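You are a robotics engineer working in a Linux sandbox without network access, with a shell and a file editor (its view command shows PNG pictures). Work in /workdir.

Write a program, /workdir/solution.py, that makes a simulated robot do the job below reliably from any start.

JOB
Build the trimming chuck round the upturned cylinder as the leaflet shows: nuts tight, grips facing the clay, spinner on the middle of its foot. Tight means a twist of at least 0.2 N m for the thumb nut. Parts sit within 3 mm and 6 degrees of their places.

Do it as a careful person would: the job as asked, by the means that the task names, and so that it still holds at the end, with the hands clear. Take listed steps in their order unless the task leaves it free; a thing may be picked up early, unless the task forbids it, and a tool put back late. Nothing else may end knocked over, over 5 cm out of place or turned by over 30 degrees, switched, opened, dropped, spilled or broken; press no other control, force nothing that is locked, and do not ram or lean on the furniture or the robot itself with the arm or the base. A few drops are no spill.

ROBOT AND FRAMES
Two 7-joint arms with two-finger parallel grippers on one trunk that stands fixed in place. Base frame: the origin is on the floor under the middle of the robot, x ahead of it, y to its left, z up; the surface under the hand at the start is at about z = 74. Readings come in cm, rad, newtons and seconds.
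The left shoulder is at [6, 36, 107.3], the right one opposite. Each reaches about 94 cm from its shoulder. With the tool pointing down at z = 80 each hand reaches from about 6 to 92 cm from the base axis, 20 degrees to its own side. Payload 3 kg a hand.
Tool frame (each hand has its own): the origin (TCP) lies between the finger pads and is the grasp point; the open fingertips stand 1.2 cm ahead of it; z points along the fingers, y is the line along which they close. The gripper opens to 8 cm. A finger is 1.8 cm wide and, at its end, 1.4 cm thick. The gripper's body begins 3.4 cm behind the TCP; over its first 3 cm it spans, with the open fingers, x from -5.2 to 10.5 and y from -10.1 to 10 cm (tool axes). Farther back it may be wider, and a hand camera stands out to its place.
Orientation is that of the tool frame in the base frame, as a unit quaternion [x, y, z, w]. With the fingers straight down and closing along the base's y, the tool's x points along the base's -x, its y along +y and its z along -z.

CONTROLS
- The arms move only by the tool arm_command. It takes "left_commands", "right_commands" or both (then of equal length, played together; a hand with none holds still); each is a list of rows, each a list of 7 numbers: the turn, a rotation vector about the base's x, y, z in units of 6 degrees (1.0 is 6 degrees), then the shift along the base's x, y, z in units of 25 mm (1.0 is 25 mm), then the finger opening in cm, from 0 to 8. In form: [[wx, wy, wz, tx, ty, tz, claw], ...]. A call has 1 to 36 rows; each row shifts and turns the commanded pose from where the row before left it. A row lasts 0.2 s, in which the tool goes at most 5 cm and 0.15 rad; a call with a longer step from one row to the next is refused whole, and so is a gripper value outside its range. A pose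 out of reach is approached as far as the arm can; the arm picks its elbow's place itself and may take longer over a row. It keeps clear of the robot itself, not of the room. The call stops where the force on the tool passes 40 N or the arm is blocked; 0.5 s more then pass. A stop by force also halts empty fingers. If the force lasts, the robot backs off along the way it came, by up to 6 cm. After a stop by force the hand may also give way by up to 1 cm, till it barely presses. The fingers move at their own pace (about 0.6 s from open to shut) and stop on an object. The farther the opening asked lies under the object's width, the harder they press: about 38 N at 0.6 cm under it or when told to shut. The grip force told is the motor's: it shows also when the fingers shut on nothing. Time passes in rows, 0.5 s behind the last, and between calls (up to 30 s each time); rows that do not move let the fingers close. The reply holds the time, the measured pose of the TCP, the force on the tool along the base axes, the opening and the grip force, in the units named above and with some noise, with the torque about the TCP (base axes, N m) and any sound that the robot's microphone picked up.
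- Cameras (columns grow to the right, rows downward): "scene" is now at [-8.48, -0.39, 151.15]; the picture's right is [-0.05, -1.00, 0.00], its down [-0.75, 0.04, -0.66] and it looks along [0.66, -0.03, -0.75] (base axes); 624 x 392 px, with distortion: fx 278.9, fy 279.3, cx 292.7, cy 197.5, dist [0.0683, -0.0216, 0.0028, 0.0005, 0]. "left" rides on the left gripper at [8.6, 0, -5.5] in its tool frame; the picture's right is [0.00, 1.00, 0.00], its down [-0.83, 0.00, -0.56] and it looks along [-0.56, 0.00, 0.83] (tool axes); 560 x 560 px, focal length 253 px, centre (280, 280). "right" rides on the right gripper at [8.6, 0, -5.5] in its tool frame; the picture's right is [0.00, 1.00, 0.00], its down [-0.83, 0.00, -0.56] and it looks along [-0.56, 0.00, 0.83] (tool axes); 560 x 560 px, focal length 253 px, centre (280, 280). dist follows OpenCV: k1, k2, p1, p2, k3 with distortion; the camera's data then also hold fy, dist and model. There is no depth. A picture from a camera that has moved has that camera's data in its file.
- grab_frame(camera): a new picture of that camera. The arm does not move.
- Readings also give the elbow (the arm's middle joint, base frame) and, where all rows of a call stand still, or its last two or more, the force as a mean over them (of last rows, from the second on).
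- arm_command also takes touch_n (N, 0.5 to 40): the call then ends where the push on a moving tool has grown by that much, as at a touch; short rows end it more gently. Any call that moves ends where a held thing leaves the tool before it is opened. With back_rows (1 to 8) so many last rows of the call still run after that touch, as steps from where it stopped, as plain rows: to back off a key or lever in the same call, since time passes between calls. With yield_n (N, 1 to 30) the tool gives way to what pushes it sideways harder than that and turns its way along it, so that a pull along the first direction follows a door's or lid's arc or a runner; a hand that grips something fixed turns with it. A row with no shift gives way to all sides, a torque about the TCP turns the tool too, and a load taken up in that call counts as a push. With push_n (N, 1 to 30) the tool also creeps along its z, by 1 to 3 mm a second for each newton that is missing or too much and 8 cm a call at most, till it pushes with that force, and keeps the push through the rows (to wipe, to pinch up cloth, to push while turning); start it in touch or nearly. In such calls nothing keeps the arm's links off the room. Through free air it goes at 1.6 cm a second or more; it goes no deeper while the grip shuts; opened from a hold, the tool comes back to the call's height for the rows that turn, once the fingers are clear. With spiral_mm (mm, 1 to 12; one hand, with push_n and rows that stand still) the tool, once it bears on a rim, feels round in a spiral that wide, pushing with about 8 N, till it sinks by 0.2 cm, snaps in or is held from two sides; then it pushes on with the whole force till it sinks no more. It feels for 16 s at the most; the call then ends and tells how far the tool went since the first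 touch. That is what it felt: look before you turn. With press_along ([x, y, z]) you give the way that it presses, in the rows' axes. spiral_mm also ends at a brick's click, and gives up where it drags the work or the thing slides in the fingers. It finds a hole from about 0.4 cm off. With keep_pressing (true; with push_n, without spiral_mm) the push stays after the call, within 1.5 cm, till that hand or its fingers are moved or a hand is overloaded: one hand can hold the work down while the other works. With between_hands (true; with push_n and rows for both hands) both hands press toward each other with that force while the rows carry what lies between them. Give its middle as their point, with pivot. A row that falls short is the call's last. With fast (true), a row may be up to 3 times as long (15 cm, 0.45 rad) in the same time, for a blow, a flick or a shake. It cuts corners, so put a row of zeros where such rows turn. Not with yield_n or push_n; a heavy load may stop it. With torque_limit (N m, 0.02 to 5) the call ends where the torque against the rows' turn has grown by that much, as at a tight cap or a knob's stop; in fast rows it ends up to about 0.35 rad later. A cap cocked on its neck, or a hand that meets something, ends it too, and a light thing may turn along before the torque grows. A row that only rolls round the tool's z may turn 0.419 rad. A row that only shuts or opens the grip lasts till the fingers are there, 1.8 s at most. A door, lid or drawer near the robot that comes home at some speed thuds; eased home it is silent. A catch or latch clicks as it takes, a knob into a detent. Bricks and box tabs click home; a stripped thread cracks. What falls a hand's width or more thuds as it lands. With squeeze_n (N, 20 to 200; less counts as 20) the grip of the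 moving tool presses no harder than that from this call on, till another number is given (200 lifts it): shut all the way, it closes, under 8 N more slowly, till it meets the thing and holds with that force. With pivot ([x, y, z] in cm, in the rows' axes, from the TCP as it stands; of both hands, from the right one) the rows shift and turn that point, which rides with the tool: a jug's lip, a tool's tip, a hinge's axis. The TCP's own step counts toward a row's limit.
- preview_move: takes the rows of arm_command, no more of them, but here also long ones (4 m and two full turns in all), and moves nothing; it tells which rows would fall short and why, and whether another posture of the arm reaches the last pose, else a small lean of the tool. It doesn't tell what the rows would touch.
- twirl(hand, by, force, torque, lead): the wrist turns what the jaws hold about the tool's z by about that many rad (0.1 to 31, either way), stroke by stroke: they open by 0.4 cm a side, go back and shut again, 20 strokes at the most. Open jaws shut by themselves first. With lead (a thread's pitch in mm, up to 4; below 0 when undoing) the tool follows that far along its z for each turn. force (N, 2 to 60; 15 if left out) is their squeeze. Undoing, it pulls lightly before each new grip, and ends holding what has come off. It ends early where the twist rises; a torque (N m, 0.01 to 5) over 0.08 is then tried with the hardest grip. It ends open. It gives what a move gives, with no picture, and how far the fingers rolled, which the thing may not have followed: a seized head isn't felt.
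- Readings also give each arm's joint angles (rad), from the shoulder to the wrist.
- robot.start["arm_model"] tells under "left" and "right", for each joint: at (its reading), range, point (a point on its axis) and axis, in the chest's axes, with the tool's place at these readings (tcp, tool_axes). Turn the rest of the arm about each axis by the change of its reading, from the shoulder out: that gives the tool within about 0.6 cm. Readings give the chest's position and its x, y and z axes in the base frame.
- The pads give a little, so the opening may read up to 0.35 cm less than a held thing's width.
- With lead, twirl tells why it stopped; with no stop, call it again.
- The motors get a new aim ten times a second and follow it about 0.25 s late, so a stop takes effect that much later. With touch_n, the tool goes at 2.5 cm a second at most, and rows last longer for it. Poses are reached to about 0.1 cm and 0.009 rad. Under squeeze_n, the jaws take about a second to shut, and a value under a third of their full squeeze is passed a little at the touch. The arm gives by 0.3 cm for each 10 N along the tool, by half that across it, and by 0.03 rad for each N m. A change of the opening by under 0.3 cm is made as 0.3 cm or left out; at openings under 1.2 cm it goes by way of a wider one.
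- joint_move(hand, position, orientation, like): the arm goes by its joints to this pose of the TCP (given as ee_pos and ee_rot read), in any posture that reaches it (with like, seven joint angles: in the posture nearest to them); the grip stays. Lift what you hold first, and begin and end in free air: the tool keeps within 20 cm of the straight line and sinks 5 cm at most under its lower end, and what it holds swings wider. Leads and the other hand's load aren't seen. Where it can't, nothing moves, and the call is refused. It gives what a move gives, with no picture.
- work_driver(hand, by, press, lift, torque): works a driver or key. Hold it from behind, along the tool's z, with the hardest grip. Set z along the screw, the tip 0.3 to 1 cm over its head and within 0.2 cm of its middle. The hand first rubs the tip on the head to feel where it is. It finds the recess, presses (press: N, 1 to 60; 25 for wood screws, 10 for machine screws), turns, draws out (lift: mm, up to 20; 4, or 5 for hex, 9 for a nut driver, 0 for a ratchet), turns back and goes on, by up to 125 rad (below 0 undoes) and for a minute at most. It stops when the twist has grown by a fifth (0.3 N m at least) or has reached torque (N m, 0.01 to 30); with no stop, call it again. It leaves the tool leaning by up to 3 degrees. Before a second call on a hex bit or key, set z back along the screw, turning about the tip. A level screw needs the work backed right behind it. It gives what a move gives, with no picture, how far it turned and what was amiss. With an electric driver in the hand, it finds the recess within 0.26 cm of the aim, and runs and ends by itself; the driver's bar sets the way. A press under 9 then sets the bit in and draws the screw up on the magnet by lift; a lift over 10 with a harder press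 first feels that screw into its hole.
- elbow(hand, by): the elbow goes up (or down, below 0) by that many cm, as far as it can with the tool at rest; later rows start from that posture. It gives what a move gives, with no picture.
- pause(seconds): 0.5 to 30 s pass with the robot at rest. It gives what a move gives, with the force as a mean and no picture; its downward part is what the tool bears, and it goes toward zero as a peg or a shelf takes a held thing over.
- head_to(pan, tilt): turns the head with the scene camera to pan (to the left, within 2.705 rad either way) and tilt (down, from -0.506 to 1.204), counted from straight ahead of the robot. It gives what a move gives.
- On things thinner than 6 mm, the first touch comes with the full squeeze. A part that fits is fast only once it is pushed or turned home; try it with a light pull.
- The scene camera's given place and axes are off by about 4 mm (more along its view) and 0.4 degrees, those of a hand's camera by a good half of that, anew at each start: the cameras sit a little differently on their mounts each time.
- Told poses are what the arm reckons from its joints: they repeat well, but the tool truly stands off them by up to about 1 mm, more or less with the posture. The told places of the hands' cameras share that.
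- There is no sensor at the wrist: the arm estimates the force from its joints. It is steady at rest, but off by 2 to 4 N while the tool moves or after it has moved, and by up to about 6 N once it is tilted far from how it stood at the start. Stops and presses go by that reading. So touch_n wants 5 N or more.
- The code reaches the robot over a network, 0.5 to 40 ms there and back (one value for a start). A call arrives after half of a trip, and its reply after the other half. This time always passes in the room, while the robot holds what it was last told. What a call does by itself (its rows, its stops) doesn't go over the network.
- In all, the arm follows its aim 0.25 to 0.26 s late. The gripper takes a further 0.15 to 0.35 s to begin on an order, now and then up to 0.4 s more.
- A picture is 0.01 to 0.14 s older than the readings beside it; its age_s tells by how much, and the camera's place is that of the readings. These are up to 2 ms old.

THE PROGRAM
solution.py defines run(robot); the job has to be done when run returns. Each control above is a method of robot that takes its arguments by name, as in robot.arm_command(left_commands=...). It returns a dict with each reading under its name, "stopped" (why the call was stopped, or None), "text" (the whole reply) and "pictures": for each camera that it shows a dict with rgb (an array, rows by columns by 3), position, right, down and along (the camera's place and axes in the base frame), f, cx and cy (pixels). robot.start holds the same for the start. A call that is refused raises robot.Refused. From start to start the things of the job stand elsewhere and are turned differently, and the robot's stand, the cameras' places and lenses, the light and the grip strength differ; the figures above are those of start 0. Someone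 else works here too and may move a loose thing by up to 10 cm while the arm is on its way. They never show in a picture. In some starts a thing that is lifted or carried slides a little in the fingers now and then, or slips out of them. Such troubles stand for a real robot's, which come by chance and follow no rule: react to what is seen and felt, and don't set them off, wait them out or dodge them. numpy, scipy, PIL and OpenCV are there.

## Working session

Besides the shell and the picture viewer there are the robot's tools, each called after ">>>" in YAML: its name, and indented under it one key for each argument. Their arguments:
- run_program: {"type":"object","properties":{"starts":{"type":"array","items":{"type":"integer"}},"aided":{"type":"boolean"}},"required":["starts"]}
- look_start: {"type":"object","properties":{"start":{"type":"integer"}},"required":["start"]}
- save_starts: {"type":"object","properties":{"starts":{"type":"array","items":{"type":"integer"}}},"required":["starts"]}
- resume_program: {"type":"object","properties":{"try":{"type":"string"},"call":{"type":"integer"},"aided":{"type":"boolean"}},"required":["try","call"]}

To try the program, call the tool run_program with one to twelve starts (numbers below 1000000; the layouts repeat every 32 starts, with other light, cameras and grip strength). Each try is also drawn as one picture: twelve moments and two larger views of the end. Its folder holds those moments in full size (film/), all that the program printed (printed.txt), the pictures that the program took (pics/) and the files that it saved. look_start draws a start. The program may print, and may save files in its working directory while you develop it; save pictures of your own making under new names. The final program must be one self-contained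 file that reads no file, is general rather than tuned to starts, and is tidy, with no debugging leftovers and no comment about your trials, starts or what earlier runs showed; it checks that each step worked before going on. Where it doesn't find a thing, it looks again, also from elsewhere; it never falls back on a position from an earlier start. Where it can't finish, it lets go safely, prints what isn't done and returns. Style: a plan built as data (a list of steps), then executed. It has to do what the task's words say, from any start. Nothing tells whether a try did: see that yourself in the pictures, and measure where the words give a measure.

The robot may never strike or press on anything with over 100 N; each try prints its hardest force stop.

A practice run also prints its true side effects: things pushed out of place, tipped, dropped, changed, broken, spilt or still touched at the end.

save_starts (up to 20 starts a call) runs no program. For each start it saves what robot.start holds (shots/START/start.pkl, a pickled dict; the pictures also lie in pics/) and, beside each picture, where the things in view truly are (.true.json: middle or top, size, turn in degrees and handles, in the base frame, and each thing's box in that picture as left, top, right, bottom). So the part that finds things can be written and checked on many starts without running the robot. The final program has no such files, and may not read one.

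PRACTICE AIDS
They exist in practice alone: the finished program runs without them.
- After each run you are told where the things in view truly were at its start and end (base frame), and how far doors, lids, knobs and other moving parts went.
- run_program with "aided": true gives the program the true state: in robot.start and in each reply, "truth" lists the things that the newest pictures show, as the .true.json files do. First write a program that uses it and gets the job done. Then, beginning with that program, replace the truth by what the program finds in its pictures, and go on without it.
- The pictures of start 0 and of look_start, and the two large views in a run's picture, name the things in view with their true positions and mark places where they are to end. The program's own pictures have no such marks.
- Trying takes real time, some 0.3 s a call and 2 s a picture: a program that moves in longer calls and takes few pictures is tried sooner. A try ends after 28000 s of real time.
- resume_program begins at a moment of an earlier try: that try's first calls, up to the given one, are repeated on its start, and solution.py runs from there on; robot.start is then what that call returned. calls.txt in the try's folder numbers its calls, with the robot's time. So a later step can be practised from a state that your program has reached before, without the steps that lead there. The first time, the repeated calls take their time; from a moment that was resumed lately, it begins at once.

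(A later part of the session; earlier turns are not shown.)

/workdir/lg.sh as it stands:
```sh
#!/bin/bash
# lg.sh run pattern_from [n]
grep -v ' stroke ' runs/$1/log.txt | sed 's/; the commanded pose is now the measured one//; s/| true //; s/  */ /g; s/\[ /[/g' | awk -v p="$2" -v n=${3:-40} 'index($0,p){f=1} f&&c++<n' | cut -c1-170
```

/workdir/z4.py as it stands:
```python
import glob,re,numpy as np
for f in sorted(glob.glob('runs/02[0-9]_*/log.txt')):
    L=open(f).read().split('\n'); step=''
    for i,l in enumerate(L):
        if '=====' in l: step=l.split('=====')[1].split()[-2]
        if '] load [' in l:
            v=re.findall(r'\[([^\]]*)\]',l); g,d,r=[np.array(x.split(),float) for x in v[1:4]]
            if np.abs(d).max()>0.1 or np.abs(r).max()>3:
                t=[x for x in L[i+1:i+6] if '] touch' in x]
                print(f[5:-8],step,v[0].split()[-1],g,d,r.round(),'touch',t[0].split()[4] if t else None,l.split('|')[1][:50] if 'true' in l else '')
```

>>> run_program:
  starts: [77,67,91,64,65,66,68,69,70,71,72,73]
  aided: false

```text
start 77: the program ran to its end; ended at 1521 s after 863 calls; force stops 0; side effects: none; picture: runs/030_start77/film.png
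truly, at the start (base frame, cm): chuck plate middle [66.0, 13.4, 76.6], turned -97.0 degrees; chuck slider middle [48.8, 44.8, 74.9], turned -97.0 degrees; chuck rod middle [76.0, 46.0, 77.9], turned -90.0 degrees; rubber grip middle [88.6, -12.6, 75.0], turned 105.0 degrees; chuck slider middle [66.0, 39.5, 75.8], turned 0.0 degrees; chuck rod middle [76.0, 39.5, 77.9], turned -90.0 degrees; rubber grip middle [58.1, -21.5, 75.9], turned -123.0 degrees; chuck slider middle [71.5, 54.8, 74.9], turned -117.0 degrees; chuck rod middle [76.0, 33.0, 77.9], turned -90.0 degrees; rubber grip middle [71.5, -31.5, 75.0], turned 121.0 degrees; rim cushion middle [70.2, -6.4, 75.4], turned -52.0 degrees; leather-hard cylinder middle [39.6, -10.2, 78.2], turned -75.0 degrees; trimming spinner middle [66.5, -18.5, 75.6], turned -90.0 degrees; thumb nut middle [58.9, 37.7, 75.6], turned -28.0 degrees; thumb nut middle [61.3, 55.7, 74.7], turned -136.0 degrees; thumb nut middle [52.9, 29.7, 75.6], turned -161.0 degrees
truly, at the end (base frame, cm): chuck plate middle [66.0, 13.5, 76.6], turned -97.0 degrees; chuck slider middle [61.7, 7.5, 77.1], turned -127.0 degrees; chuck rod middle [63.9, 18.4, 79.2], turned -67.0 degrees; rubber grip middle [63.3, 9.7, 81.8], turned -127.0 degrees; chuck slider middle [73.5, 12.6, 77.1], turned -7.0 degrees; rubber grip middle [64.2, 17.8, 81.8], turned 113.0 degrees; chuck slider middle [63.1, 20.2, 77.1], turned 113.0 degrees; chuck rod middle [62.9, 9.1, 79.2], turned -127.0 degrees; rubber grip middle [70.8, 13.0, 81.8], turned -7.0 degrees; rim cushion middle [66.0, 13.4, 76.7], turned -45.0 degrees; leather-hard cylinder middle [66.1, 13.5, 81.4], turned -71.0 degrees; trimming spinner middle [66.1, 13.4, 86.4], turned -92.0 degrees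; thumb nut middle [75.4, 12.4, 78.7], turned -20.0 degrees; thumb nut middle [60.4, 5.9, 78.7], turned -179.0 degrees; thumb nut middle [62.3, 22.1, 78.7], turned 133.0 degrees; trimming board middle [66.0, -13.5, 74.4], turned -90.0 degrees
mount a slider: the left arm did not get there: stopped in row 6 (left hand): the held thing left the tool; the commanded pose is now the measured one
mount a slider: the left arm did not get there: stopped in row 17 (left hand): the held thing left the tool; the commanded pose is now the measured one
t 1521 calls 863 pics 121 real 2659 cpu 105 elbow -39.51

start 67: the program ran to its end; ended at 1558 s after 840 calls; force stops 0; side effects: none; picture: runs/030_start67/film.png
truly, at the start (base frame, cm): chuck plate middle [68.1, 19.9, 76.6], turned -86.0 degrees; chuck slider middle [37.4, 51.7, 74.9], turned -83.0 degrees; chuck rod middle [76.0, 51.0, 77.9], turned -90.0 degrees; rubber grip middle [65.3, -1.3, 75.9], turned 91.0 degrees; chuck slider middle [66.0, 44.5, 75.8], turned 0.0 degrees; chuck rod middle [76.0, 44.5, 77.9], turned -90.0 degrees; rubber grip middle [72.8, -18.6, 75.9], turned -56.0 degrees; chuck slider middle [49.7, 41.8, 74.9], turned 107.0 degrees; chuck rod middle [76.0, 38.0, 77.9], turned -90.0 degrees; rubber grip middle [47.9, -22.1, 75.0], turned 102.0 degrees; rim cushion middle [71.5, 1.6, 75.4], turned -88.0 degrees; leather-hard cylinder middle [74.8, -11.9, 79.1], turned 91.0 degrees; trimming spinner middle [66.5, -13.5, 75.6], turned -90.0 degrees; thumb nut middle [72.4, 42.5, 75.6], turned -114.0 degrees; thumb nut middle [47.1, 26.8, 74.7], turned -120.0 degrees; thumb nut middle [68.3, 61.2, 74.7], turned -144.0 degrees
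truly, at the end (base frame, cm): chuck plate middle [68.1, 19.9, 76.6], turned -87.0 degrees; chuck slider middle [64.2, 26.2, 77.1], turned 123.0 degrees; rubber grip middle [72.9, 20.2, 81.8], turned 3.0 degrees; chuck slider middle [75.5, 20.3, 77.1], turned 3.0 degrees; chuck rod middle [73.5, 20.2, 79.2], turned -87.0 degrees; rubber grip middle [66.0, 15.8, 81.8], turned -118.0 degrees; chuck slider middle [64.8, 13.4, 77.1], turned -118.0 degrees; chuck rod middle [65.7, 15.2, 79.2], turned -118.0 degrees; rubber grip middle [65.6, 23.9, 81.8], turned 123.0 degrees; rim cushion middle [68.2, 19.9, 76.7], turned -64.0 degrees; leather-hard cylinder middle [68.2, 20.0, 81.4], turned 101.0 degrees; trimming spinner middle [68.2, 19.9, 86.4], turned 3.0 degrees; thumb nut middle [63.8, 11.6, 78.7], turned 51.0 degrees; thumb nut middle [77.5, 20.4, 78.7], turned 173.0 degrees; thumb nut middle [63.0, 27.8, 78.7], turned -140.0 degrees; trimming board middle [66.0, -8.5, 74.4], turned -90.0 degrees
t 1558 calls 840 pics 112 real 2874 cpu 114 elbow -36.91

start 91: the program ran to its end; ended at 1831 s after 1037 calls; force stops 0; side effects: none; picture: runs/030_start91/film.png
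truly, at the start (base frame, cm): chuck plate middle [71.0, 13.3, 76.6], turned -98.0 degrees; chuck slider middle [57.1, 39.7, 75.7], turned -36.0 degrees; chuck rod middle [81.0, 46.0, 77.9], turned -90.0 degrees; rubber grip middle [56.0, -6.9, 75.4], turned 52.0 degrees; chuck slider middle [71.0, 39.5, 75.8], turned 0.0 degrees; chuck rod middle [81.0, 39.5, 77.9], turned -90.0 degrees; rubber grip middle [73.5, -31.9, 75.0], turned 89.0 degrees; chuck slider middle [45.3, 48.6, 74.9], turned 111.0 degrees; chuck rod middle [81.0, 33.0, 77.9], turned -90.0 degrees; rubber grip middle [56.3, -17.1, 75.6], turned -4.0 degrees; rim cushion middle [77.0, -6.0, 75.4], turned -154.0 degrees; leather-hard cylinder middle [90.8, -20.4, 76.7], turned 96.0 degrees; trimming spinner middle [71.0, -18.1, 75.6], turned -95.0 degrees; thumb nut middle [70.9, 32.7, 75.6], turned -62.0 degrees; thumb nut middle [85.3, 38.2, 75.2], turned -18.0 degrees; thumb nut middle [92.2, 39.3, 74.7], turned -32.0 degrees
truly, at the end (base frame, cm): chuck plate middle [71.0, 13.4, 76.6], turned -98.0 degrees; chuck slider middle [66.4, 7.5, 77.1], turned -128.0 degrees; chuck rod middle [67.7, 9.1, 79.2], turned -128.0 degrees; rubber grip middle [75.7, 12.7, 81.8], turned -8.0 degrees; chuck slider middle [78.4, 12.4, 77.1], turned -8.0 degrees; chuck rod middle [76.4, 12.6, 79.2], turned -98.0 degrees; rubber grip middle [68.1, 9.7, 81.8], turned -128.0 degrees; chuck slider middle [68.3, 20.2, 77.1], turned 112.0 degrees; chuck rod middle [69.0, 18.3, 79.2], turned -68.0 degrees; rubber grip middle [69.3, 17.7, 81.8], turned 112.0 degrees; rim cushion middle [71.1, 13.4, 76.7], turned -86.0 degrees; leather-hard cylinder middle [71.1, 13.4, 81.4], turned -90.0 degrees; trimming spinner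 middle [71.0, 13.4, 86.4], turned -103.0 degrees; thumb nut middle [80.3, 12.1, 78.7], turned 52.0 degrees; thumb nut middle [67.5, 22.1, 78.7], turned -77.0 degrees; thumb nut middle [65.2, 6.0, 78.7], turned -175.0 degrees
mount a nut: the nut is not where it was
mount a nut: no clear way for the left arm
mount a nut: no clear way for the left arm
mount a nut: the nut cannot be taken
mount a nut: the nut cannot be taken
mount a rod: the left arm did not get there: stopped in row 6 (left hand): the held thing left the tool; the commanded pose is now the measured one
t 1831 calls 1037 pics 145 real 3201 cpu 142 elbow -36.72

start 64: the program ran to its end; ended at 1397 s after 786 calls; force stops 0; side effects: none; picture: runs/030_start64/film.png
truly, at the start (base frame, cm): chuck plate middle [69.5, 2.0, 76.6], turned -93.0 degrees; chuck slider middle [52.2, 39.7, 74.9], turned 20.0 degrees; chuck rod middle [81.0, 36.0, 77.9], turned -90.0 degrees; rubber grip middle [50.9, -24.8, 75.0], turned 141.0 degrees; chuck slider middle [71.0, 29.5, 75.8], turned 0.0 degrees; chuck rod middle [81.0, 29.5, 77.9], turned -90.0 degrees; rubber grip middle [77.6, -16.0, 75.9], turned -37.0 degrees; chuck slider middle [81.2, 42.5, 75.4], turned 104.0 degrees; chuck rod middle [81.0, 23.0, 77.9], turned -90.0 degrees; rubber grip middle [51.0, -32.8, 75.0], turned 37.0 degrees; rim cushion middle [84.4, -32.0, 75.4], turned -67.0 degrees; leather-hard cylinder middle [66.3, -15.3, 79.1], turned -120.0 degrees; trimming spinner middle [71.2, -28.2, 75.6], turned -90.0 degrees; thumb nut middle [50.8, 17.4, 74.7], turned 109.0 degrees; thumb nut middle [66.6, 17.8, 75.0], turned 137.0 degrees; thumb nut middle [73.8, 44.3, 74.7], turned 75.0 degrees
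truly, at the end (base frame, cm): chuck plate middle [69.5, 2.0, 76.6], turned -94.0 degrees; chuck slider middle [65.4, -4.1, 77.1], turned -124.0 degrees; chuck rod middle [74.9, 1.6, 79.2], turned -94.0 degrees; rubber grip middle [66.9, -1.9, 81.8], turned -124.0 degrees; chuck slider middle [76.9, 1.5, 77.1], turned -4.0 degrees; chuck rod middle [66.5, -2.5, 79.2], turned -124.0 degrees; rubber grip middle [74.2, 1.7, 81.8], turned -4.0 degrees; chuck slider middle [66.3, 8.7, 77.1], turned 116.0 degrees; chuck rod middle [67.2, 6.9, 79.2], turned -64.0 degrees; rubber grip middle [67.5, 6.3, 81.8], turned 116.0 degrees; rim cushion middle [69.6, 2.0, 76.7], turned -13.0 degrees; leather-hard cylinder middle [69.6, 1.9, 81.4], turned -124.0 degrees; trimming spinner middle [69.6, 2.0, 86.4], turned -91.0 degrees; thumb nut middle [78.9, 1.3, 78.7], turned 177.0 degrees; thumb nut middle [64.3, -5.8, 78.7], turned 56.0 degrees; thumb nut middle [65.4, 10.5, 78.7], turned 81.0 degrees
t 1397 calls 786 pics 104 real 2496 cpu 74 elbow -38.4

start 65: the program ran to its end; ended at 1480 s after 813 calls; force stops 0; side effects: none; picture: runs/030_start65/film.png
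truly, at the start (base frame, cm): chuck plate middle [70.3, 4.0, 76.6], turned -88.0 degrees; chuck slider middle [91.2, 38.5, 74.9], turned 44.0 degrees; chuck rod middle [81.0, 36.0, 77.9], turned -90.0 degrees; rubber grip middle [70.9, -35.2, 75.5], turned 125.0 degrees; chuck slider middle [71.0, 29.5, 75.8], turned 0.0 degrees; chuck rod middle [81.0, 29.5, 77.9], turned -90.0 degrees; rubber grip middle [77.5, -11.9, 75.5], turned -167.0 degrees; chuck slider middle [65.3, 23.8, 75.8], turned -13.0 degrees; chuck rod middle [81.0, 23.0, 77.9], turned -90.0 degrees; rubber grip middle [75.5, -35.4, 75.5], turned 90.0 degrees; rim cushion middle [55.6, -39.6, 74.5], turned -23.0 degrees; leather-hard cylinder middle [62.6, -27.5, 79.1], turned 84.0 degrees; trimming spinner middle [71.5, -28.5, 75.6], turned -90.0 degrees; thumb nut middle [68.5, 44.4, 74.7], turned -175.0 degrees; thumb nut middle [79.3, 43.5, 74.7], turned -75.0 degrees; thumb nut middle [51.6, 29.5, 74.7], turned -136.0 degrees
truly, at the end (base frame, cm): chuck plate middle [70.3, 4.0, 76.6], turned -89.0 degrees; chuck slider middle [66.8, -2.5, 77.1], turned -119.0 degrees; chuck rod middle [75.7, 4.2, 79.2], turned -88.0 degrees; rubber grip middle [75.0, 4.2, 81.8], turned 2.0 degrees; chuck slider middle [77.7, 4.2, 77.1], turned 2.0 degrees; chuck rod middle [67.8, -0.7, 79.2], turned -118.0 degrees; rubber grip middle [68.1, -0.1, 81.8], turned -118.0 degrees; chuck slider middle [66.4, 10.3, 77.1], turned 122.0 degrees; chuck rod middle [67.5, 8.6, 79.2], turned -59.0 degrees; rubber grip middle [67.9, 8.0, 81.8], turned 121.0 degrees; rim cushion middle [70.4, 4.0, 76.7], turned -22.0 degrees; leather-hard cylinder middle [70.4, 4.0, 81.4], turned 82.0 degrees; trimming spinner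 middle [70.4, 4.0, 86.4], turned -91.0 degrees; thumb nut middle [65.8, -4.3, 78.7], turned 125.0 degrees; thumb nut middle [65.4, 12.0, 78.7], turned -67.0 degrees; thumb nut middle [79.7, 4.2, 78.7], turned 174.0 degrees
mount a spinner: the spinner is not where it was
t 1480 calls 813 pics 115 real 2555 cpu 92 elbow -44.51

start 66: the program ran to its end; ended at 1591 s after 863 calls; force stops 0; side effects: none; picture: runs/030_start66/film.png
truly, at the start (base frame, cm): chuck plate middle [66.4, 9.0, 76.6], turned -98.0 degrees; chuck slider middle [89.8, 34.2, 74.9], turned 29.0 degrees; chuck rod middle [76.0, 41.0, 77.9], turned -90.0 degrees; rubber grip middle [64.2, -15.4, 75.9], turned 155.0 degrees; chuck slider middle [66.0, 34.5, 75.8], turned 0.0 degrees; chuck rod middle [76.0, 34.5, 77.9], turned -90.0 degrees; rubber grip middle [55.3, -15.4, 75.9], turned 132.0 degrees; chuck slider middle [65.8, 50.9, 74.9], turned -179.0 degrees; chuck rod middle [76.0, 28.0, 77.9], turned -90.0 degrees; rubber grip middle [39.9, -12.0, 75.0], turned 52.0 degrees; rim cushion middle [82.0, -31.2, 74.5], turned -10.0 degrees; leather-hard cylinder middle [76.6, -17.9, 79.1], turned -101.0 degrees; trimming spinner middle [65.4, -23.3, 75.6], turned -86.0 degrees; thumb nut middle [73.1, 46.5, 75.2], turned 174.0 degrees; thumb nut middle [49.6, 34.0, 74.7], turned 56.0 degrees; thumb nut middle [69.3, 29.7, 75.6], turned 40.0 degrees
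truly, at the end (base frame, cm): chuck plate middle [66.4, 9.1, 76.6], turned -98.0 degrees; chuck slider middle [61.8, 3.2, 77.1], turned -128.0 degrees; chuck rod middle [71.8, 8.3, 79.2], turned -98.0 degrees; rubber grip middle [63.5, 5.3, 81.8], turned -128.0 degrees; chuck slider middle [73.8, 8.0, 77.1], turned -8.0 degrees; chuck rod middle [63.1, 4.8, 79.2], turned -128.0 degrees; rubber grip middle [64.7, 13.5, 81.8], turned 112.0 degrees; chuck slider middle [63.7, 15.9, 77.1], turned 112.0 degrees; chuck rod middle [64.5, 14.1, 79.2], turned -68.0 degrees; rim cushion middle [66.5, 9.0, 76.7], turned -21.0 degrees; leather-hard cylinder middle [66.5, 9.0, 81.4], turned -92.0 degrees; trimming spinner middle [66.5, 9.1, 86.4], turned -77.0 degrees; thumb nut middle [60.6, 1.7, 78.7], turned 156.0 degrees; thumb nut middle [62.9, 17.8, 78.7], turned 1.0 degrees; thumb nut middle [75.7, 7.7, 78.7], turned 170.0 degrees; trimming board middle [64.5, -18.4, 74.4], turned -86.0 degrees
t 1591 calls 863 pics 116 real 2861 cpu 109 elbow -38.3

start 68: the program ran to its end; ended at 1536 s after 837 calls; force stops 0; side effects: none; picture: runs/030_start68/film.png
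truly, at the start (base frame, cm): chuck plate middle [65.5, 13.0, 76.6], turned -90.0 degrees; chuck slider middle [46.1, 47.4, 74.9], turned 36.0 degrees; chuck rod middle [76.0, 46.0, 77.9], turned -90.0 degrees; rubber grip middle [40.9, -21.0, 75.0], turned -36.0 degrees; chuck slider middle [66.0, 39.5, 75.8], turned 0.0 degrees; chuck rod middle [76.0, 39.5, 77.9], turned -90.0 degrees; rubber grip middle [58.9, -2.0, 75.6], turned -63.0 degrees; chuck slider middle [65.8, 45.9, 75.8], turned -47.0 degrees; chuck rod middle [76.0, 33.0, 77.9], turned -90.0 degrees; rubber grip middle [66.4, -32.3, 75.0], turned 136.0 degrees; rim cushion middle [56.9, -13.2, 75.4], turned -88.0 degrees; leather-hard cylinder middle [86.7, -18.2, 76.7], turned 92.0 degrees; trimming spinner middle [66.5, -18.5, 75.6], turned -90.0 degrees; thumb nut middle [88.5, 45.1, 74.7], turned -19.0 degrees; thumb nut middle [44.3, 40.5, 74.7], turned -177.0 degrees; thumb nut middle [61.9, 57.3, 74.7], turned -168.0 degrees
truly, at the end (base frame, cm): chuck plate middle [65.4, 13.1, 76.6], turned -90.0 degrees; chuck slider middle [72.8, 13.1, 77.1], turned 0.0 degrees; chuck rod middle [62.6, 8.4, 79.2], turned -120.0 degrees; chuck slider middle [61.7, 19.6, 77.1], turned 120.0 degrees; chuck rod middle [70.8, 13.1, 79.2], turned -90.0 degrees; rubber grip middle [63.0, 9.0, 81.8], turned -120.0 degrees; chuck slider middle [61.6, 6.7, 77.1], turned -120.0 degrees; chuck rod middle [62.7, 17.9, 79.2], turned -60.0 degrees; rubber grip middle [63.1, 17.3, 81.8], turned 120.0 degrees; rim cushion middle [65.4, 13.2, 76.7], turned -88.0 degrees; leather-hard cylinder middle [65.4, 13.2, 81.4], turned 29.0 degrees; trimming spinner middle [65.5, 13.2, 86.4], turned -91.0 degrees; thumb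 nut middle [60.6, 5.0, 78.7], turned -53.0 degrees; thumb nut middle [74.8, 13.1, 78.7], turned 141.0 degrees; thumb nut middle [60.7, 21.3, 78.7], turned 152.0 degrees; trimming board middle [66.0, -13.5, 74.4], turned -90.0 degrees
mount a cylinder: the cylinder is not where it was
mount a cylinder: the cylinder is not where it was
mount a cylinder: the cylinder is not where it was
mount a cylinder: the cylinder is not where it was
t 1536 calls 837 pics 128 real 2667 cpu 104 elbow -37.22

start 69: the program ran to its end; ended at 1494 s after 811 calls; force stops 0; side effects: none; picture: runs/030_start69/film.png
truly, at the start (base frame, cm): chuck plate middle [65.3, 2.0, 76.6], turned -85.0 degrees; chuck slider middle [54.9, 40.7, 75.7], turned 99.0 degrees; chuck rod middle [76.0, 36.0, 77.9], turned -90.0 degrees; rubber grip middle [59.4, -31.4, 75.9], turned -105.0 degrees; chuck slider middle [66.0, 29.5, 75.8], turned 0.0 degrees; chuck rod middle [76.0, 29.5, 77.9], turned -90.0 degrees; rubber grip middle [58.2, -15.5, 75.9], turned -75.0 degrees; chuck slider middle [76.5, 46.8, 74.9], turned 83.0 degrees; chuck rod middle [76.0, 23.0, 77.9], turned -90.0 degrees; rubber grip middle [75.6, -32.7, 75.9], turned -76.0 degrees; rim cushion middle [46.8, -18.5, 74.5], turned -91.0 degrees; leather-hard cylinder middle [70.8, -17.1, 79.1], turned 142.0 degrees; trimming spinner middle [66.5, -28.5, 75.6], turned -90.0 degrees; thumb nut middle [68.8, 41.5, 75.2], turned -91.0 degrees; thumb nut middle [44.9, 30.6, 74.7], turned 148.0 degrees; thumb nut middle [85.9, 37.2, 74.7], turned 108.0 degrees
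truly, at the end (base frame, cm): chuck plate middle [65.2, 2.1, 76.6], turned -86.0 degrees; chuck slider middle [62.0, -4.4, 77.1], turned -117.0 degrees; chuck rod middle [70.7, 2.5, 79.2], turned -86.0 degrees; rubber grip middle [62.6, 6.0, 81.8], turned 123.0 degrees; chuck slider middle [72.7, 2.6, 77.1], turned 3.0 degrees; chuck rod middle [62.9, -2.6, 79.2], turned -116.0 degrees; rubber grip middle [70.0, 2.5, 81.8], turned 4.0 degrees; chuck slider middle [61.1, 8.2, 77.1], turned 123.0 degrees; chuck rod middle [62.2, 6.6, 79.2], turned -147.0 degrees; rubber grip middle [63.2, -2.0, 81.8], turned -116.0 degrees; rim cushion middle [65.2, 2.2, 76.7], turned -101.0 degrees; leather-hard cylinder middle [65.2, 2.2, 81.4], turned 141.0 degrees; trimming spinner middle [65.2, 2.2, 86.4], turned -94.0 degrees; thumb nut middle [61.0, -6.3, 78.7], turned -47.0 degrees; thumb nut middle [74.6, 2.7, 78.7], turned 110.0 degrees; thumb nut middle [60.0, 10.0, 78.7], turned 125.0 degrees
mount a cylinder: the cylinder is not where it was
t 1494 calls 811 pics 114 real 2570 cpu 131 elbow -38.71

start 70: the program ran to its end; ended at 1451 s after 794 calls; force stops 0; side effects: none; picture: runs/030_start70/film.png
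truly, at the start (base frame, cm): chuck plate middle [64.4, 16.5, 76.6], turned -88.0 degrees; chuck slider middle [67.4, 50.6, 75.8], turned 167.0 degrees; chuck rod middle [76.0, 51.0, 77.9], turned -90.0 degrees; rubber grip middle [47.9, -22.4, 75.0], turned -8.0 degrees; chuck slider middle [66.0, 44.5, 75.8], turned 0.0 degrees; chuck rod middle [76.0, 44.5, 77.9], turned -90.0 degrees; rubber grip middle [73.0, -25.9, 75.0], turned -144.0 degrees; chuck slider middle [48.5, 35.4, 74.9], turned -7.0 degrees; chuck rod middle [76.0, 38.0, 77.9], turned -90.0 degrees; rubber grip middle [80.6, -16.5, 75.6], turned 139.0 degrees; rim cushion middle [41.8, -5.8, 74.5], turned 36.0 degrees; leather-hard cylinder middle [64.8, -3.6, 79.1], turned -163.0 degrees; trimming spinner middle [66.5, -13.5, 75.6], turned -90.0 degrees; thumb nut middle [67.2, 31.6, 74.7], turned -101.0 degrees; thumb nut middle [74.5, 60.0, 74.7], turned 25.0 degrees; thumb nut middle [45.9, 30.7, 74.7], turned 75.0 degrees
truly, at the end (base frame, cm): chuck plate middle [64.3, 16.5, 76.6], turned -87.0 degrees; chuck slider middle [60.4, 22.7, 77.1], turned 123.0 degrees; chuck rod middle [61.4, 21.1, 79.2], turned -57.0 degrees; rubber grip middle [69.1, 16.7, 81.8], turned 3.0 degrees; chuck rod middle [61.8, 11.7, 79.2], turned -117.0 degrees; rubber grip middle [61.8, 20.5, 81.8], turned 123.0 degrees; chuck slider middle [60.9, 9.9, 77.1], turned -117.0 degrees; rubber grip middle [62.1, 12.3, 81.8], turned -117.0 degrees; rim cushion middle [64.3, 16.5, 76.7], turned 99.0 degrees; leather-hard cylinder middle [64.3, 16.6, 81.4], turned -174.0 degrees; trimming spinner middle [64.3, 16.6, 86.4], turned -89.0 degrees; thumb nut middle [59.2, 24.5, 78.7], turned -166.0 degrees; thumb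 nut middle [60.0, 8.2, 78.7], turned -11.0 degrees; thumb nut middle [73.7, 17.0, 78.7], turned 38.0 degrees; trimming board middle [66.0, -8.5, 74.4], turned -90.0 degrees; slider board middle [66.0, 44.5, 75.3], turned -90.0 degrees
mount a grip: the right arm did not get there: it fell short
t 1451 calls 794 pics 112 real 2597 cpu 107 elbow -37.29

start 71: the program ran to its end; ended at 1648 s after 895 calls; force stops 0; side effects: none; picture: runs/030_start71/film.png
truly, at the start (base frame, cm): chuck plate middle [72.3, 4.1, 76.6], turned -94.0 degrees; chuck slider middle [53.2, 18.3, 74.9], turned 25.0 degrees; chuck rod middle [81.0, 36.0, 77.9], turned -90.0 degrees; rubber grip middle [79.8, -33.3, 75.9], turned -84.0 degrees; chuck slider middle [71.0, 29.5, 75.8], turned 0.0 degrees; chuck rod middle [81.0, 29.5, 77.9], turned -90.0 degrees; rubber grip middle [72.9, -11.1, 75.0], turned 2.0 degrees; chuck slider middle [72.1, 44.6, 74.9], turned 148.0 degrees; chuck rod middle [81.0, 23.0, 77.9], turned -90.0 degrees; rubber grip middle [79.5, -10.8, 75.2], turned -1.0 degrees; rim cushion middle [64.5, -16.5, 75.4], turned 158.0 degrees; leather-hard cylinder middle [53.2, -35.4, 78.2], turned -148.0 degrees; trimming spinner middle [71.5, -28.5, 75.6], turned -90.0 degrees; thumb nut middle [64.0, 21.7, 75.6], turned -109.0 degrees; thumb nut middle [92.6, 42.3, 74.7], turned 99.0 degrees; thumb nut middle [54.8, 43.2, 74.7], turned 68.0 degrees
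truly, at the end (base frame, cm): chuck plate middle [70.6, 6.5, 76.6], turned -88.0 degrees; chuck slider middle [67.1, 0.0, 77.1], turned -118.0 degrees; chuck rod middle [76.0, 6.7, 79.2], turned -88.0 degrees; rubber grip middle [75.4, 6.7, 81.8], turned 2.0 degrees; chuck slider middle [78.0, 6.7, 77.1], turned 2.0 degrees; chuck rod middle [68.1, 1.7, 79.2], turned -118.0 degrees; rubber grip middle [68.1, 10.4, 81.8], turned 122.0 degrees; chuck slider middle [66.6, 12.7, 77.1], turned 122.0 degrees; chuck rod middle [67.7, 11.0, 79.2], turned -58.0 degrees; rubber grip middle [68.4, 2.3, 81.8], turned -118.0 degrees; rim cushion middle [70.6, 6.5, 76.7], turned 158.0 degrees; leather-hard cylinder middle [70.6, 6.4, 81.4], turned -145.0 degrees; trimming spinner middle [70.6, 6.5, 86.4], turned -94.0 degrees; thumb nut middle [66.1, -1.8, 78.7], turned 90.0 degrees; thumb nut middle [65.6, 14.4, 78.7], turned 8.0 degrees; trimming board middle [71.0, -23.4, 74.4], turned -90.0 degrees
t 1648 calls 895 pics 126 real 2820 cpu 133 elbow -38.32

start 72: the program ran to its end; ended at 1441 s after 740 calls; force stops 0; side effects: none; picture: runs/030_start72/film.png
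truly, at the start (base frame, cm): chuck plate middle [65.5, -7.0, 76.6], turned -90.0 degrees; chuck slider middle [67.8, 31.9, 75.5], turned -128.0 degrees; chuck rod middle [76.0, 26.0, 77.9], turned -90.0 degrees; rubber grip middle [70.5, -53.1, 75.0], turned -173.0 degrees; chuck slider middle [66.0, 19.5, 75.8], turned 0.0 degrees; chuck rod middle [76.0, 19.5, 77.9], turned -90.0 degrees; rubber grip middle [60.3, -36.1, 75.9], turned -5.0 degrees; chuck slider middle [46.3, 18.7, 74.9], turned 94.0 degrees; chuck rod middle [76.0, 13.0, 77.9], turned -90.0 degrees; rubber grip middle [55.0, -49.9, 75.0], turned -126.0 degrees; rim cushion middle [78.7, -39.4, 75.4], turned -23.0 degrees; leather-hard cylinder middle [76.2, -23.2, 79.1], turned 73.0 degrees; trimming spinner middle [66.5, -38.5, 75.6], turned -90.0 degrees; thumb nut middle [63.3, 7.2, 74.7], turned -179.0 degrees; thumb nut middle [45.5, 34.4, 74.7], turned 80.0 degrees; thumb nut middle [81.9, 35.2, 74.7], turned -4.0 degrees
truly, at the end (base frame, cm): chuck plate middle [65.5, -7.0, 76.6], turned -90.0 degrees; chuck slider middle [61.8, -13.3, 77.1], turned -120.0 degrees; chuck rod middle [70.9, -7.0, 79.2], turned -91.0 degrees; rubber grip middle [63.2, -2.9, 81.8], turned 119.0 degrees; chuck slider middle [61.9, -0.6, 77.1], turned 120.0 degrees; chuck rod middle [62.8, -11.6, 79.2], turned -30.0 degrees; rubber grip middle [70.2, -7.0, 81.8], turned -1.0 degrees; chuck slider middle [72.9, -7.1, 77.1], turned -1.0 degrees; chuck rod middle [62.9, -2.4, 79.2], turned -151.0 degrees; rubber grip middle [63.2, -11.0, 81.8], turned -120.0 degrees; rim cushion middle [65.5, -7.0, 76.7], turned 54.0 degrees; leather-hard cylinder middle [65.5, -7.0, 81.4], turned 71.0 degrees; trimming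 spinner middle [65.5, -7.0, 86.4], turned -136.0 degrees; thumb nut middle [74.9, -7.1, 78.7], turned 71.0 degrees; thumb nut middle [60.7, -15.1, 78.7], turned 23.0 degrees; thumb nut middle [60.9, 1.2, 78.7], turned -26.0 degrees
t 1441 calls 740 pics 109 real 2484 cpu 95 elbow -42.72

start 73: the program ran to its end; ended at 1741 s after 959 calls; force stops 0; side effects: none; picture: runs/030_start73/film.png
truly, at the start (base frame, cm): chuck plate middle [71.7, 17.7, 76.6], turned -96.0 degrees; chuck slider middle [46.8, 50.4, 74.9], turned 6.0 degrees; chuck rod middle [79.7, 50.4, 77.9], turned -91.0 degrees; rubber grip middle [86.6, -14.8, 75.2], turned 113.0 degrees; chuck slider middle [69.6, 44.1, 75.8], turned -1.0 degrees; chuck rod middle [79.6, 43.9, 77.9], turned -91.0 degrees; rubber grip middle [77.7, -13.6, 75.9], turned 112.0 degrees; chuck slider middle [85.4, 45.3, 75.4], turned 148.0 degrees; chuck rod middle [79.5, 37.4, 77.9], turned -91.0 degrees; rubber grip middle [79.1, -2.5, 75.9], turned -49.0 degrees; rim cushion middle [57.5, -19.5, 75.3], turned -133.0 degrees; leather-hard cylinder middle [54.7, -5.5, 78.7], turned -27.0 degrees; trimming spinner middle [71.5, -13.5, 75.6], turned -90.0 degrees; thumb nut middle [75.3, 58.8, 74.7], turned -10.0 degrees; thumb nut middle [51.4, 42.7, 74.7], turned -159.0 degrees; thumb nut middle [59.2, 46.6, 75.6], turned 145.0 degrees
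truly, at the end (base frame, cm): chuck plate middle [71.8, 17.6, 76.6], turned -96.0 degrees; chuck slider middle [68.8, 24.2, 77.1], turned 114.0 degrees; rubber grip middle [69.0, 13.8, 81.8], turned -126.0 degrees; chuck slider middle [79.2, 16.8, 77.1], turned -6.0 degrees; chuck rod middle [77.2, 17.0, 79.2], turned -96.0 degrees; rubber grip middle [69.9, 21.8, 81.8], turned 114.0 degrees; chuck rod middle [69.6, 22.4, 79.2], turned -66.0 degrees; rubber grip middle [76.5, 17.1, 81.8], turned -6.0 degrees; rim cushion middle [71.8, 17.5, 76.7], turned -7.0 degrees; leather-hard cylinder middle [71.8, 17.5, 81.4], turned -35.0 degrees; trimming spinner middle [71.7, 17.5, 86.4], turned -87.0 degrees; thumb nut middle [68.0, 26.2, 78.7], turned -28.0 degrees; thumb nut middle [81.1, 16.6, 78.7], turned 174.0 degrees; thumb nut middle [66.2, 10.0, 78.7], turned 126.0 degrees; trimming board middle [71.0, -8.5, 74.4], turned -90.0 degrees
t 1741 calls 959 pics 131 real 3030 cpu 156 elbow -36.81
```

```bash
cd /workdir; for s in 77 67 91 64 65 66 68 69 70 71 72 73; do f=runs/030_start$s/log.txt; echo "$s lags: $(grep '] lag' $f | awk '{print $5}' | tr '\n' ' ') homes: $(grep -c '] home' $f) spirals $(grep -c '] spiral' $f) setdowns $(grep -c '] set down' $f) again $(grep -c 'push again' $f)"; done; sed -i 's/02\[0-9\]_/030_/' z4.py; python3 z4.py | cut -c1-150
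```

```text
77 lags: 22 24 23  homes: 15 spirals 0 setdowns 1 again 0
67 lags: 23 23 24  homes: 15 spirals 3 setdowns 1 again 0
91 lags: 25 24 24  homes: 15 spirals 3 setdowns 6 again 0
64 lags: 23 22 25  homes: 15 spirals 0 setdowns 0 again 0
65 lags: 24 24 23  homes: 15 spirals 0 setdowns 2 again 0
66 lags: 24 23 23  homes: 15 spirals 3 setdowns 2 again 0
68 lags: 23 22 23  homes: 15 spirals 4 setdowns 2 again 0
69 lags: 24 24 22  homes: 15 spirals 1 setdowns 1 again 0
70 lags: 22 23 24  homes: 15 spirals 0 setdowns 1 again 1
71 lags: 24 1 24 25  homes: 16 spirals 0 setdowns 3 again 0
72 lags: 25 24 23  homes: 15 spirals 3 setdowns 0 again 0
73 lags: 24 22 24  homes: 16 spirals 3 setdowns 3 again 0
030_start64 slider p20 [0.39 0.39 0.83 0.39 0.83] [-0.01 -0.01  0.15] [-0.  3.  0.] touch 0.06 
030_start64 grip p97 [0.02 0.03 0.44 0.39 0.67] [ 0.09 -0.01  0.12] [0. 5. 0.] touch 1.15 
030_start65 grip p96 [0.44 0.45 0.96 0.45 0.96] [ 0.28 -0.01 -0.17] [-0.  1. -0.] touch -0.04 
030_start67 slider p30 [0.31 0.35 0.94 0.24 0.94] [ 0.04 -0.    0.17] [-0.  4. -0.] touch 0.15 
030_start67 grip p100 [-0.11  0.33  0.49  0.33  0.79] [ 0.05 -0.01  0.23] [-0.  4.  0.] touch 1.27 
030_start67 spinner p110 [0.71 0.71 1.14 0.71 1.14] [-0.16 -0.    0.05] [-0.  3.  0.] touch 0.21 
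030_start70 grip p88 [0.74 0.77 1.01 0.77 1.01] [-0.19 -0.    0.12] [-1. -1. -0.] touch 1.35 
030_start71 slider p28 [-0.06  0.7   0.84  0.7   0.84] [ 0.   -0.    0.17] [ 0. -0. -0.] touch 0.07 
030_start73 slider p31 [0.16 0.23 0.67 0.23 0.67] [-0.32 -0.02  0.21] [-0. -0. -0.] touch 0.05 
030_start73 grip p99 [0.54 0.61 0.88 0.61 0.88] [-0.17  0.01  0.16] [-0. -2. -0.] touch 1.12 
030_start77 slider p38 [0.12 0.78 0.75 0.78 0.74] [ 0.   -0.    0.13] [-0.  0. -0.] touch 0.1 
030_start77 nut p62 [-0.16  0.97  0.98  0.98  0.98] [-0.   -0.    0.31] [-0. -0. -0.] touch 0.08 
030_start77 grip p111 [0.31 0.67 0.89 0.67 0.89] [-0.03  0.    0.2 ] [ 0. -3.  0.] touch 1.19 
030_start91 slider p27 [-0.18  0.59  0.78  0.59  0.79] [ 0.  -0.   0.3] [-0. -1.  0.] touch 0.03 
030_start91 slider p32 [-0.11  0.65  0.68  0.65  0.68] [-0.    0.    0.22] [-0.  0.  0.] touch 0.07 
030_start91 grip p138 [-0.02  0.49  0.54  0.49  0.54] [0.   0.   0.25] [-0. -0.  0.] touch 0.99 
```

```bash
cd /workdir && ./lg.sh 030_start68 'mount a cylinder' 45; echo; grep -n -B8 -A10 'fell short' runs/030_start70/log.txt | cut -c1-170
```

```text
[1174s c588 p82] ===== mount a cylinder 0 
[1181s c591 p83] follow cylinder 0.27 0.26 0.9 | at [86.65 -18.18 76.68] yaw 92 tilt 90
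[1181s c591 p83] move cylinder right False 11.7 lean 22 False open 7.2 
[1183s c593 p84] follow cylinder 0.19 0.01 0.07 | at [86.65 -18.17 76.67] yaw 92 tilt 90
[1183s c593 p84] !!! mount a cylinder: the cylinder is not where it was 
[1190s c599 p86] follow cylinder 0.23 0.1 0.07 | at [86.61 -18.19 76.68] yaw 92 tilt 90
[1190s c599 p86] move cylinder right False 11.4 lean 24 False open 7.2 
[1192s c601 p87] follow cylinder 0.16 0.03 0.1 | at [86.63 -18.19 76.67] yaw 92 tilt 90
[1192s c601 p87] !!! mount a cylinder: the cylinder is not where it was 
[1198s c607 p89] follow cylinder 0.2 0.07 0.02 | at [86.61 -18.22 76.67] yaw 92 tilt 90
[1198s c607 p89] move cylinder right False 11.5 lean 24 False open 7.2 
[1200s c609 p90] follow cylinder 0.17 0.01 0.11 | at [86.61 -18.21 76.67] yaw 92 tilt 90
[1200s c609 p90] !!! mount a cylinder: the cylinder is not where it was 
[1207s c615 p92] follow cylinder 0.23 0.09 0.04 | at [86.6 -18.21 76.68] yaw 92 tilt 90
[1207s c615 p92] move cylinder right False 11.4 lean 24 False open 7.2 
[1208s c617 p93] follow cylinder 0.13 0.02 0.35 | at [86.6 -18.19 76.68] yaw 91 tilt 90
[1208s c617 p93] !!! mount a cylinder: the cylinder is not where it was 
[1215s c623 p95] follow cylinder 0.25 0.06 0.12 | at [86.64 -18.18 76.68] yaw 92 tilt 90
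[1215s c623 p95] move cylinder right False 11.5 lean 24 False open 7.2 
[1217s c625 p96] follow cylinder 0.2 0.02 0.03 | at [86.66 -18.18 76.67] yaw 92 tilt 90
[1228s c634 p96] gripped 5.34 [0.6 -0.8 1. ] 
[1228s c635 p97] record -0.02 -0.46 [-0.1 0. 0.37] [0.04 3.92 0.08] | at [86.65 -18.07 76.67] yaw 92 tilt 90
[1230s c636 p97] set down 24 [38.67 1.7 77.03] 
[1246s c645 p98] follow cylinder 0.4 0.03 0.23 | at [40. 3.94 76.68] yaw 150 tilt 90
[1246s c645 p98] move cylinder right False 8.1 lean 32 False open 7.2 
[1248s c647 p99] follow cylinder 0.4 0.02 0.13 | at [40.01 3.96 76.67] yaw 150 tilt 90
[1258s c654 p99] gripped 5.34 [-0.9 -1. 2. ] 
[1258s c655 p100] record 0.46 0.07 [-0.04 0.02 0.1 ] [-0.18 -0.58 0.34] | at [40.05 3.93 76.67] yaw 151 tilt 90
[1260s c656 p100] set down 57 [40.25 4.17 80.91] 
[1279s c665 p101] follow cylinder 0.62 0.11 5.27 | at [40.15 4.1 78.21] yaw -65 tilt 0
[1279s c665 p101] move cylinder right True 0.4 lean 0 0 open 7.2 
[1281s c667 p102] follow cylinder 0.61 0.01 0.86 | at [40.15 4.1 78.21] yaw -66 tilt 0
[1293s c676 p102] gripped 5.38 [1.1 0.7 -0.5] 
[1293s c677 p103] record 0.5 0.31 [-0.04 -0.01 0.05] [0.16 0.09 -0.02] | at [40.15 4.1 78.21] yaw -66 tilt 0
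[1298s c680 p104] load [0.56 0.55 0.56 0.55 0.56] [0. -0. 0.] [0. 0. 0.] | at [65.44 13.12 84.33] yaw -61 tilt 0
[1298s c680 p104] plate 0.89 0.11 0.1 
[1304s c685 p104] touch 0.13 [0.2 0.1 0.7] [0.07 0.05] 
[1309s c690 p105] plate 0.88 0.09 0.12 
[1309s c690 p105] home cylinder 0.59 [-0.08 0.03 0.02] [-0.07 0.2 -1.97] | at [65.19 13.21 81.36] yaw -62 tilt 0
[1309s c690 p105] ===== mount a grip 0 
[1313s c692 p106] follow grip 0.84 0.18 0.64 | at [40.83 -21. 74.98] yaw -36 tilt 0
[1313s c692 p106] move grip right True 2.0 lean 8 8 open 4.2 
[1316s c694 p107] follow grip 0.85 0.01 0.08 | at [40.84 -21. 74.98] yaw -35 tilt 0
[1328s c703 p107] gripped 2.26 [0.6 0.7 -0.2] 
[1328s c704 p108] record 0.76 0.52 [-0.05 -0.01 0.06] [0.05 -0.84 0.12] | at [40.79 -21.07 74.98] yaw -36 tilt 0

222-[1200s c619 p86] follow grip 0.82 0.05 0.07 | at [ 47.8  -22.37  74.97] yaw -8 tilt 0
223-[1212s c628 p86] gripped 2.27 [-1.7 -2.7  2.9] 
224-[1212s c629 p87] record 0.87 0.47 [-0.11 -0.01  0.1 ] [0.66 0.21 0.7 ] | at [ 47.81 -22.34  74.97] yaw -8 tilt 0
225-[1218s c632 p88] load [0.74 0.77 1.01 0.77 1.01] [-0.19 -0.    0.12] [-0.52 -0.53 -0.29] | at [69.65 16.78 85.98] yaw 3 tilt 1
226-[1218s c632 p88] plate 0.43 0.16 0.54 
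227-[1224s c637 p88] touch 1.35 [-0.4 -2.5  1.2] [0.05 0.06] 
228-[1230s c638 p88] push 0.14 [-1.5 -4.5 18.7] 
229-[1233s c639 p88] push again 0.09 [-2.5 -5.1 32.4] 
230:[1238s c642 p88] !!! mount a grip: the right arm did not get there: it fell short 
231-[1242s c645 p88] elbow [ 28.31 -14.08 116.81] 
232-[1249s c648 p89] follow grip 1.02 0.14 2.06 | at [69.04 16.81 81.72] yaw 2 tilt 2
233-[1249s c648 p89] move grip left True 0.5 lean 0 2 open 4.2 
234-[1251s c650 p90] follow grip 0.7 0.02 1.12 | at [69.06 16.8  81.71] yaw 2 tilt 1
235-[1263s c659 p90] gripped 2.35 [ 0.7 -0.1  0.2] 
236-[1263s c660 p91] record -1 -1 [0. 0. 0.] [0. 0. 0.] | at [69.06 16.78 81.71] yaw 2 tilt 1
237-[1265s c663 p92] load [0.86 0.83 0.9  0.83 0.9 ] [0. 0. 0.] [-0.  0.  0.] | at [69.43 16.81 86.04] yaw 2 tilt 0
238-[1265s c663 p92] plate 0.69 0.22 0.57 
239-[1273s c668 p92] touch -0.02 [ 0.3 -0.3  2.8] [ 0.05 -0.04] 
240-[1276s c669 p92] push -0.06 [-3.7 -0.5 21.1] 
```

```bash
cd /workdir && grep -v ' stroke ' runs/030_start91/log.txt | grep -n -B14 -A40 'the nut is not where' | cut -c1-170
```

```text
37-[180s c106 p29] follow slider 0.78 0.19 1.91 | at [57.04 39.77 75.7 ] yaw -37 tilt 13
38-[180s c106 p29] move slider left True 1.4 lean 11 3 open 4.4 
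39-[182s c108 p30] follow slider 0.81 0.01 0.12 | at [57.03 39.77 75.69] yaw -37 tilt 13
40-[194s c117 p30] gripped 2.57 [-1.7  0.   0.1] 
41-[194s c118 p31] record 0.66 0.12 [0.01 0.03 0.05] [-0.41  0.33 -0.04] | at [57.04 39.78 75.69] yaw -37 tilt 13
42-[200s c121 p32] load [-0.11  0.65  0.68  0.65  0.68] [-0.    0.    0.22] [-0.  0.  0.] | at [66.47  7.32 82.99] yaw -128 tilt 0
43-[200s c121 p32] plate 0.67 0.06 0.09 
44-[209s c126 p32] touch 0.07 [ 0.4  1.8 -0.3] [-0.01  0.03] 
45-[215s c131 p33] plate 0.79 0.02 0.05 
46-[215s c131 p33] home slider 0.73 [-0.02 -0.02  0.  ] [-0.57  0.4  -0.17] | at [66.43  7.35 77.04] yaw -128 tilt 1
47-[215s c131 p33] ===== mount a nut 0 
48-[218s c133 p34] follow nut 0.93 0.37 1.68 | at [70.94 32.75 75.73] yaw 26 tilt 0
49-[218s c133 p34] move nut left True 0.8 lean 0 0 open 4.3 
50-[220s c135 p35] follow nut -0.92 0.0 0.03 | at [70.94 32.75 75.73] yaw -10 tilt 0
51:[220s c135 p35] !!! mount a nut: the nut is not where it was 
52-[227s c141 p37] follow nut 0.94 0.12 2.34 | at [76.32 33.68 75.73] yaw 21 tilt 0
53-[227s c141 p37] move nut left True 1.1 lean 0 0 open 4.3 
54-[230s c143 p38] follow nut 0.74 0.24 2.0 | at [76.26 33.56 75.53] yaw 22 tilt 2
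55-[242s c152 p38] gripped 2.47 [-0.6  0.5 -1.8] 
56-[242s c153 p39] record 0.92 0.8 [ 0.12  0.02 -0.1 ] [ 0.34  0.26 -0.34] | at [76.25 33.59 75.53] yaw 22 tilt 1
57-[249s c156 p40] load [0.9  0.9  0.95 0.9  0.95] [ 0. -0.  0.] [-0. -0. -0.] | at [80.41 11.81 82.92] yaw 172 tilt 0
58-[249s c156 p40] plate 0.68 0.06 0.19 
59-[256s c161 p40] touch -0.01 [-2.1  1.5 -0.8] [-0.03  0.04] 
60-[261s c166 p41] plate 0.62 0.03 0.03 
61-[261s c166 p41] home nut 0.88 [-0.07  0.02  0.01] [-0.05 -0.23  1.12] | at [80.24 12.04 79.24] yaw 173 tilt 0
62-[261s c166 p41] ===== tighten a nut 0 
63-[261s c166 p41] strokes left 4 72 
64-[265s c168 p42] plate 0.76 0.03 0.02 
65-[265s c168 p42] gauge 0.9 [-0.01  0.    0.55] | at [80.31 12.05 79.17] yaw -8 tilt 0
66-[543s c314 p43] plate 0.76 0.13 0.18 
67-[543s c314 p43] gauge 0.85 [-0.    0.   -0.06] | at [80.44 12.04 78.57] yaw -1 tilt 0
68-[543s c314 p43] strokes left 4 36 
69-[546s c316 p44] plate 0.62 0.03 0.03 
70-[546s c316 p44] gauge 0.9 [-0.    0.01 -0.06] | at [80.42 12.06 78.56] yaw -2 tilt 0
71-[560s c329 p45] plate 0.61 0.03 0.05 
72-[560s c329 p45] gauge 0.81 [-0.    0.   -0.06] | at [80.44 12.06 78.58] yaw -1 tilt 0
73-[560s c329 p45] lag 25 
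74-[560s c329 p45] ===== mount a nut 120 
75-[565s c331 p46] follow nut 0.77 0.45 1.19 | at [85.14 38.28 75.25] yaw 5 tilt 42
76-[565s c331 p46] move nut left False 8.5 lean 2 False open 4.3 
77-[569s c333 p47] follow nut 0.82 0.29 0.72 | at [85.29 38.15 75.03] yaw 6 tilt 41
78-[569s c333 p47] move nut left False 9.3 lean 3 False open 4.3 
79-[571s c335 p48] follow nut 0.86 0.39 1.55 | at [85.05 38.11 75.34] yaw 47 tilt 41
80-[571s c335 p48] move nut left False 7.9 lean 3 False open 4.3 
81-[573s c337 p49] follow nut 0.83 0.04 0.27 | at [85.04 38.11 75.38] yaw 5 tilt 41
82-[584s c346 p49] gripped 2.42 [-1.   0.1 -1. ] 
83-[584s c347 p50] record 1.04 0.24 [0.01 0.01 0.17] [ 0.26  1.31 -0.27] | at [85.04 38.09 75.38] yaw 5 tilt 41
84-[586s c348 p50] set down 24 [39.66  4.18 76.23] 
85-[602s c356 p51] follow nut 1.05 0.07 1.43 | at [39.88  3.92 74.74] yaw 8 tilt 0
86-[602s c356 p51] move nut left True 0.9 lean 0 0 open 4.3 
87-[603s c358 p52] follow nut 0.97 0.03 1.49 | at [39.88  3.94 74.74] yaw -30 tilt 0
88-[615s c367 p52] gripped 2.44 [-1.2  1.2 -1.3] 
89-[615s c368 p53] record 0.96 0.44 [-0.01  0.03  0.06] [ 0.36 -0.32 -0.12] | at [39.88  3.94 74.74] yaw -30 tilt 0
90-[621s c371 p54] load [0.91 0.92 1.08 0.92 1.08] [ 0. -0.  0.] [-0. -0.  0.] | at [67.54 22.09 82.92] yaw -32 tilt 1
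91-[621s c371 p54] plate 0.97 0.1 0.09 
```

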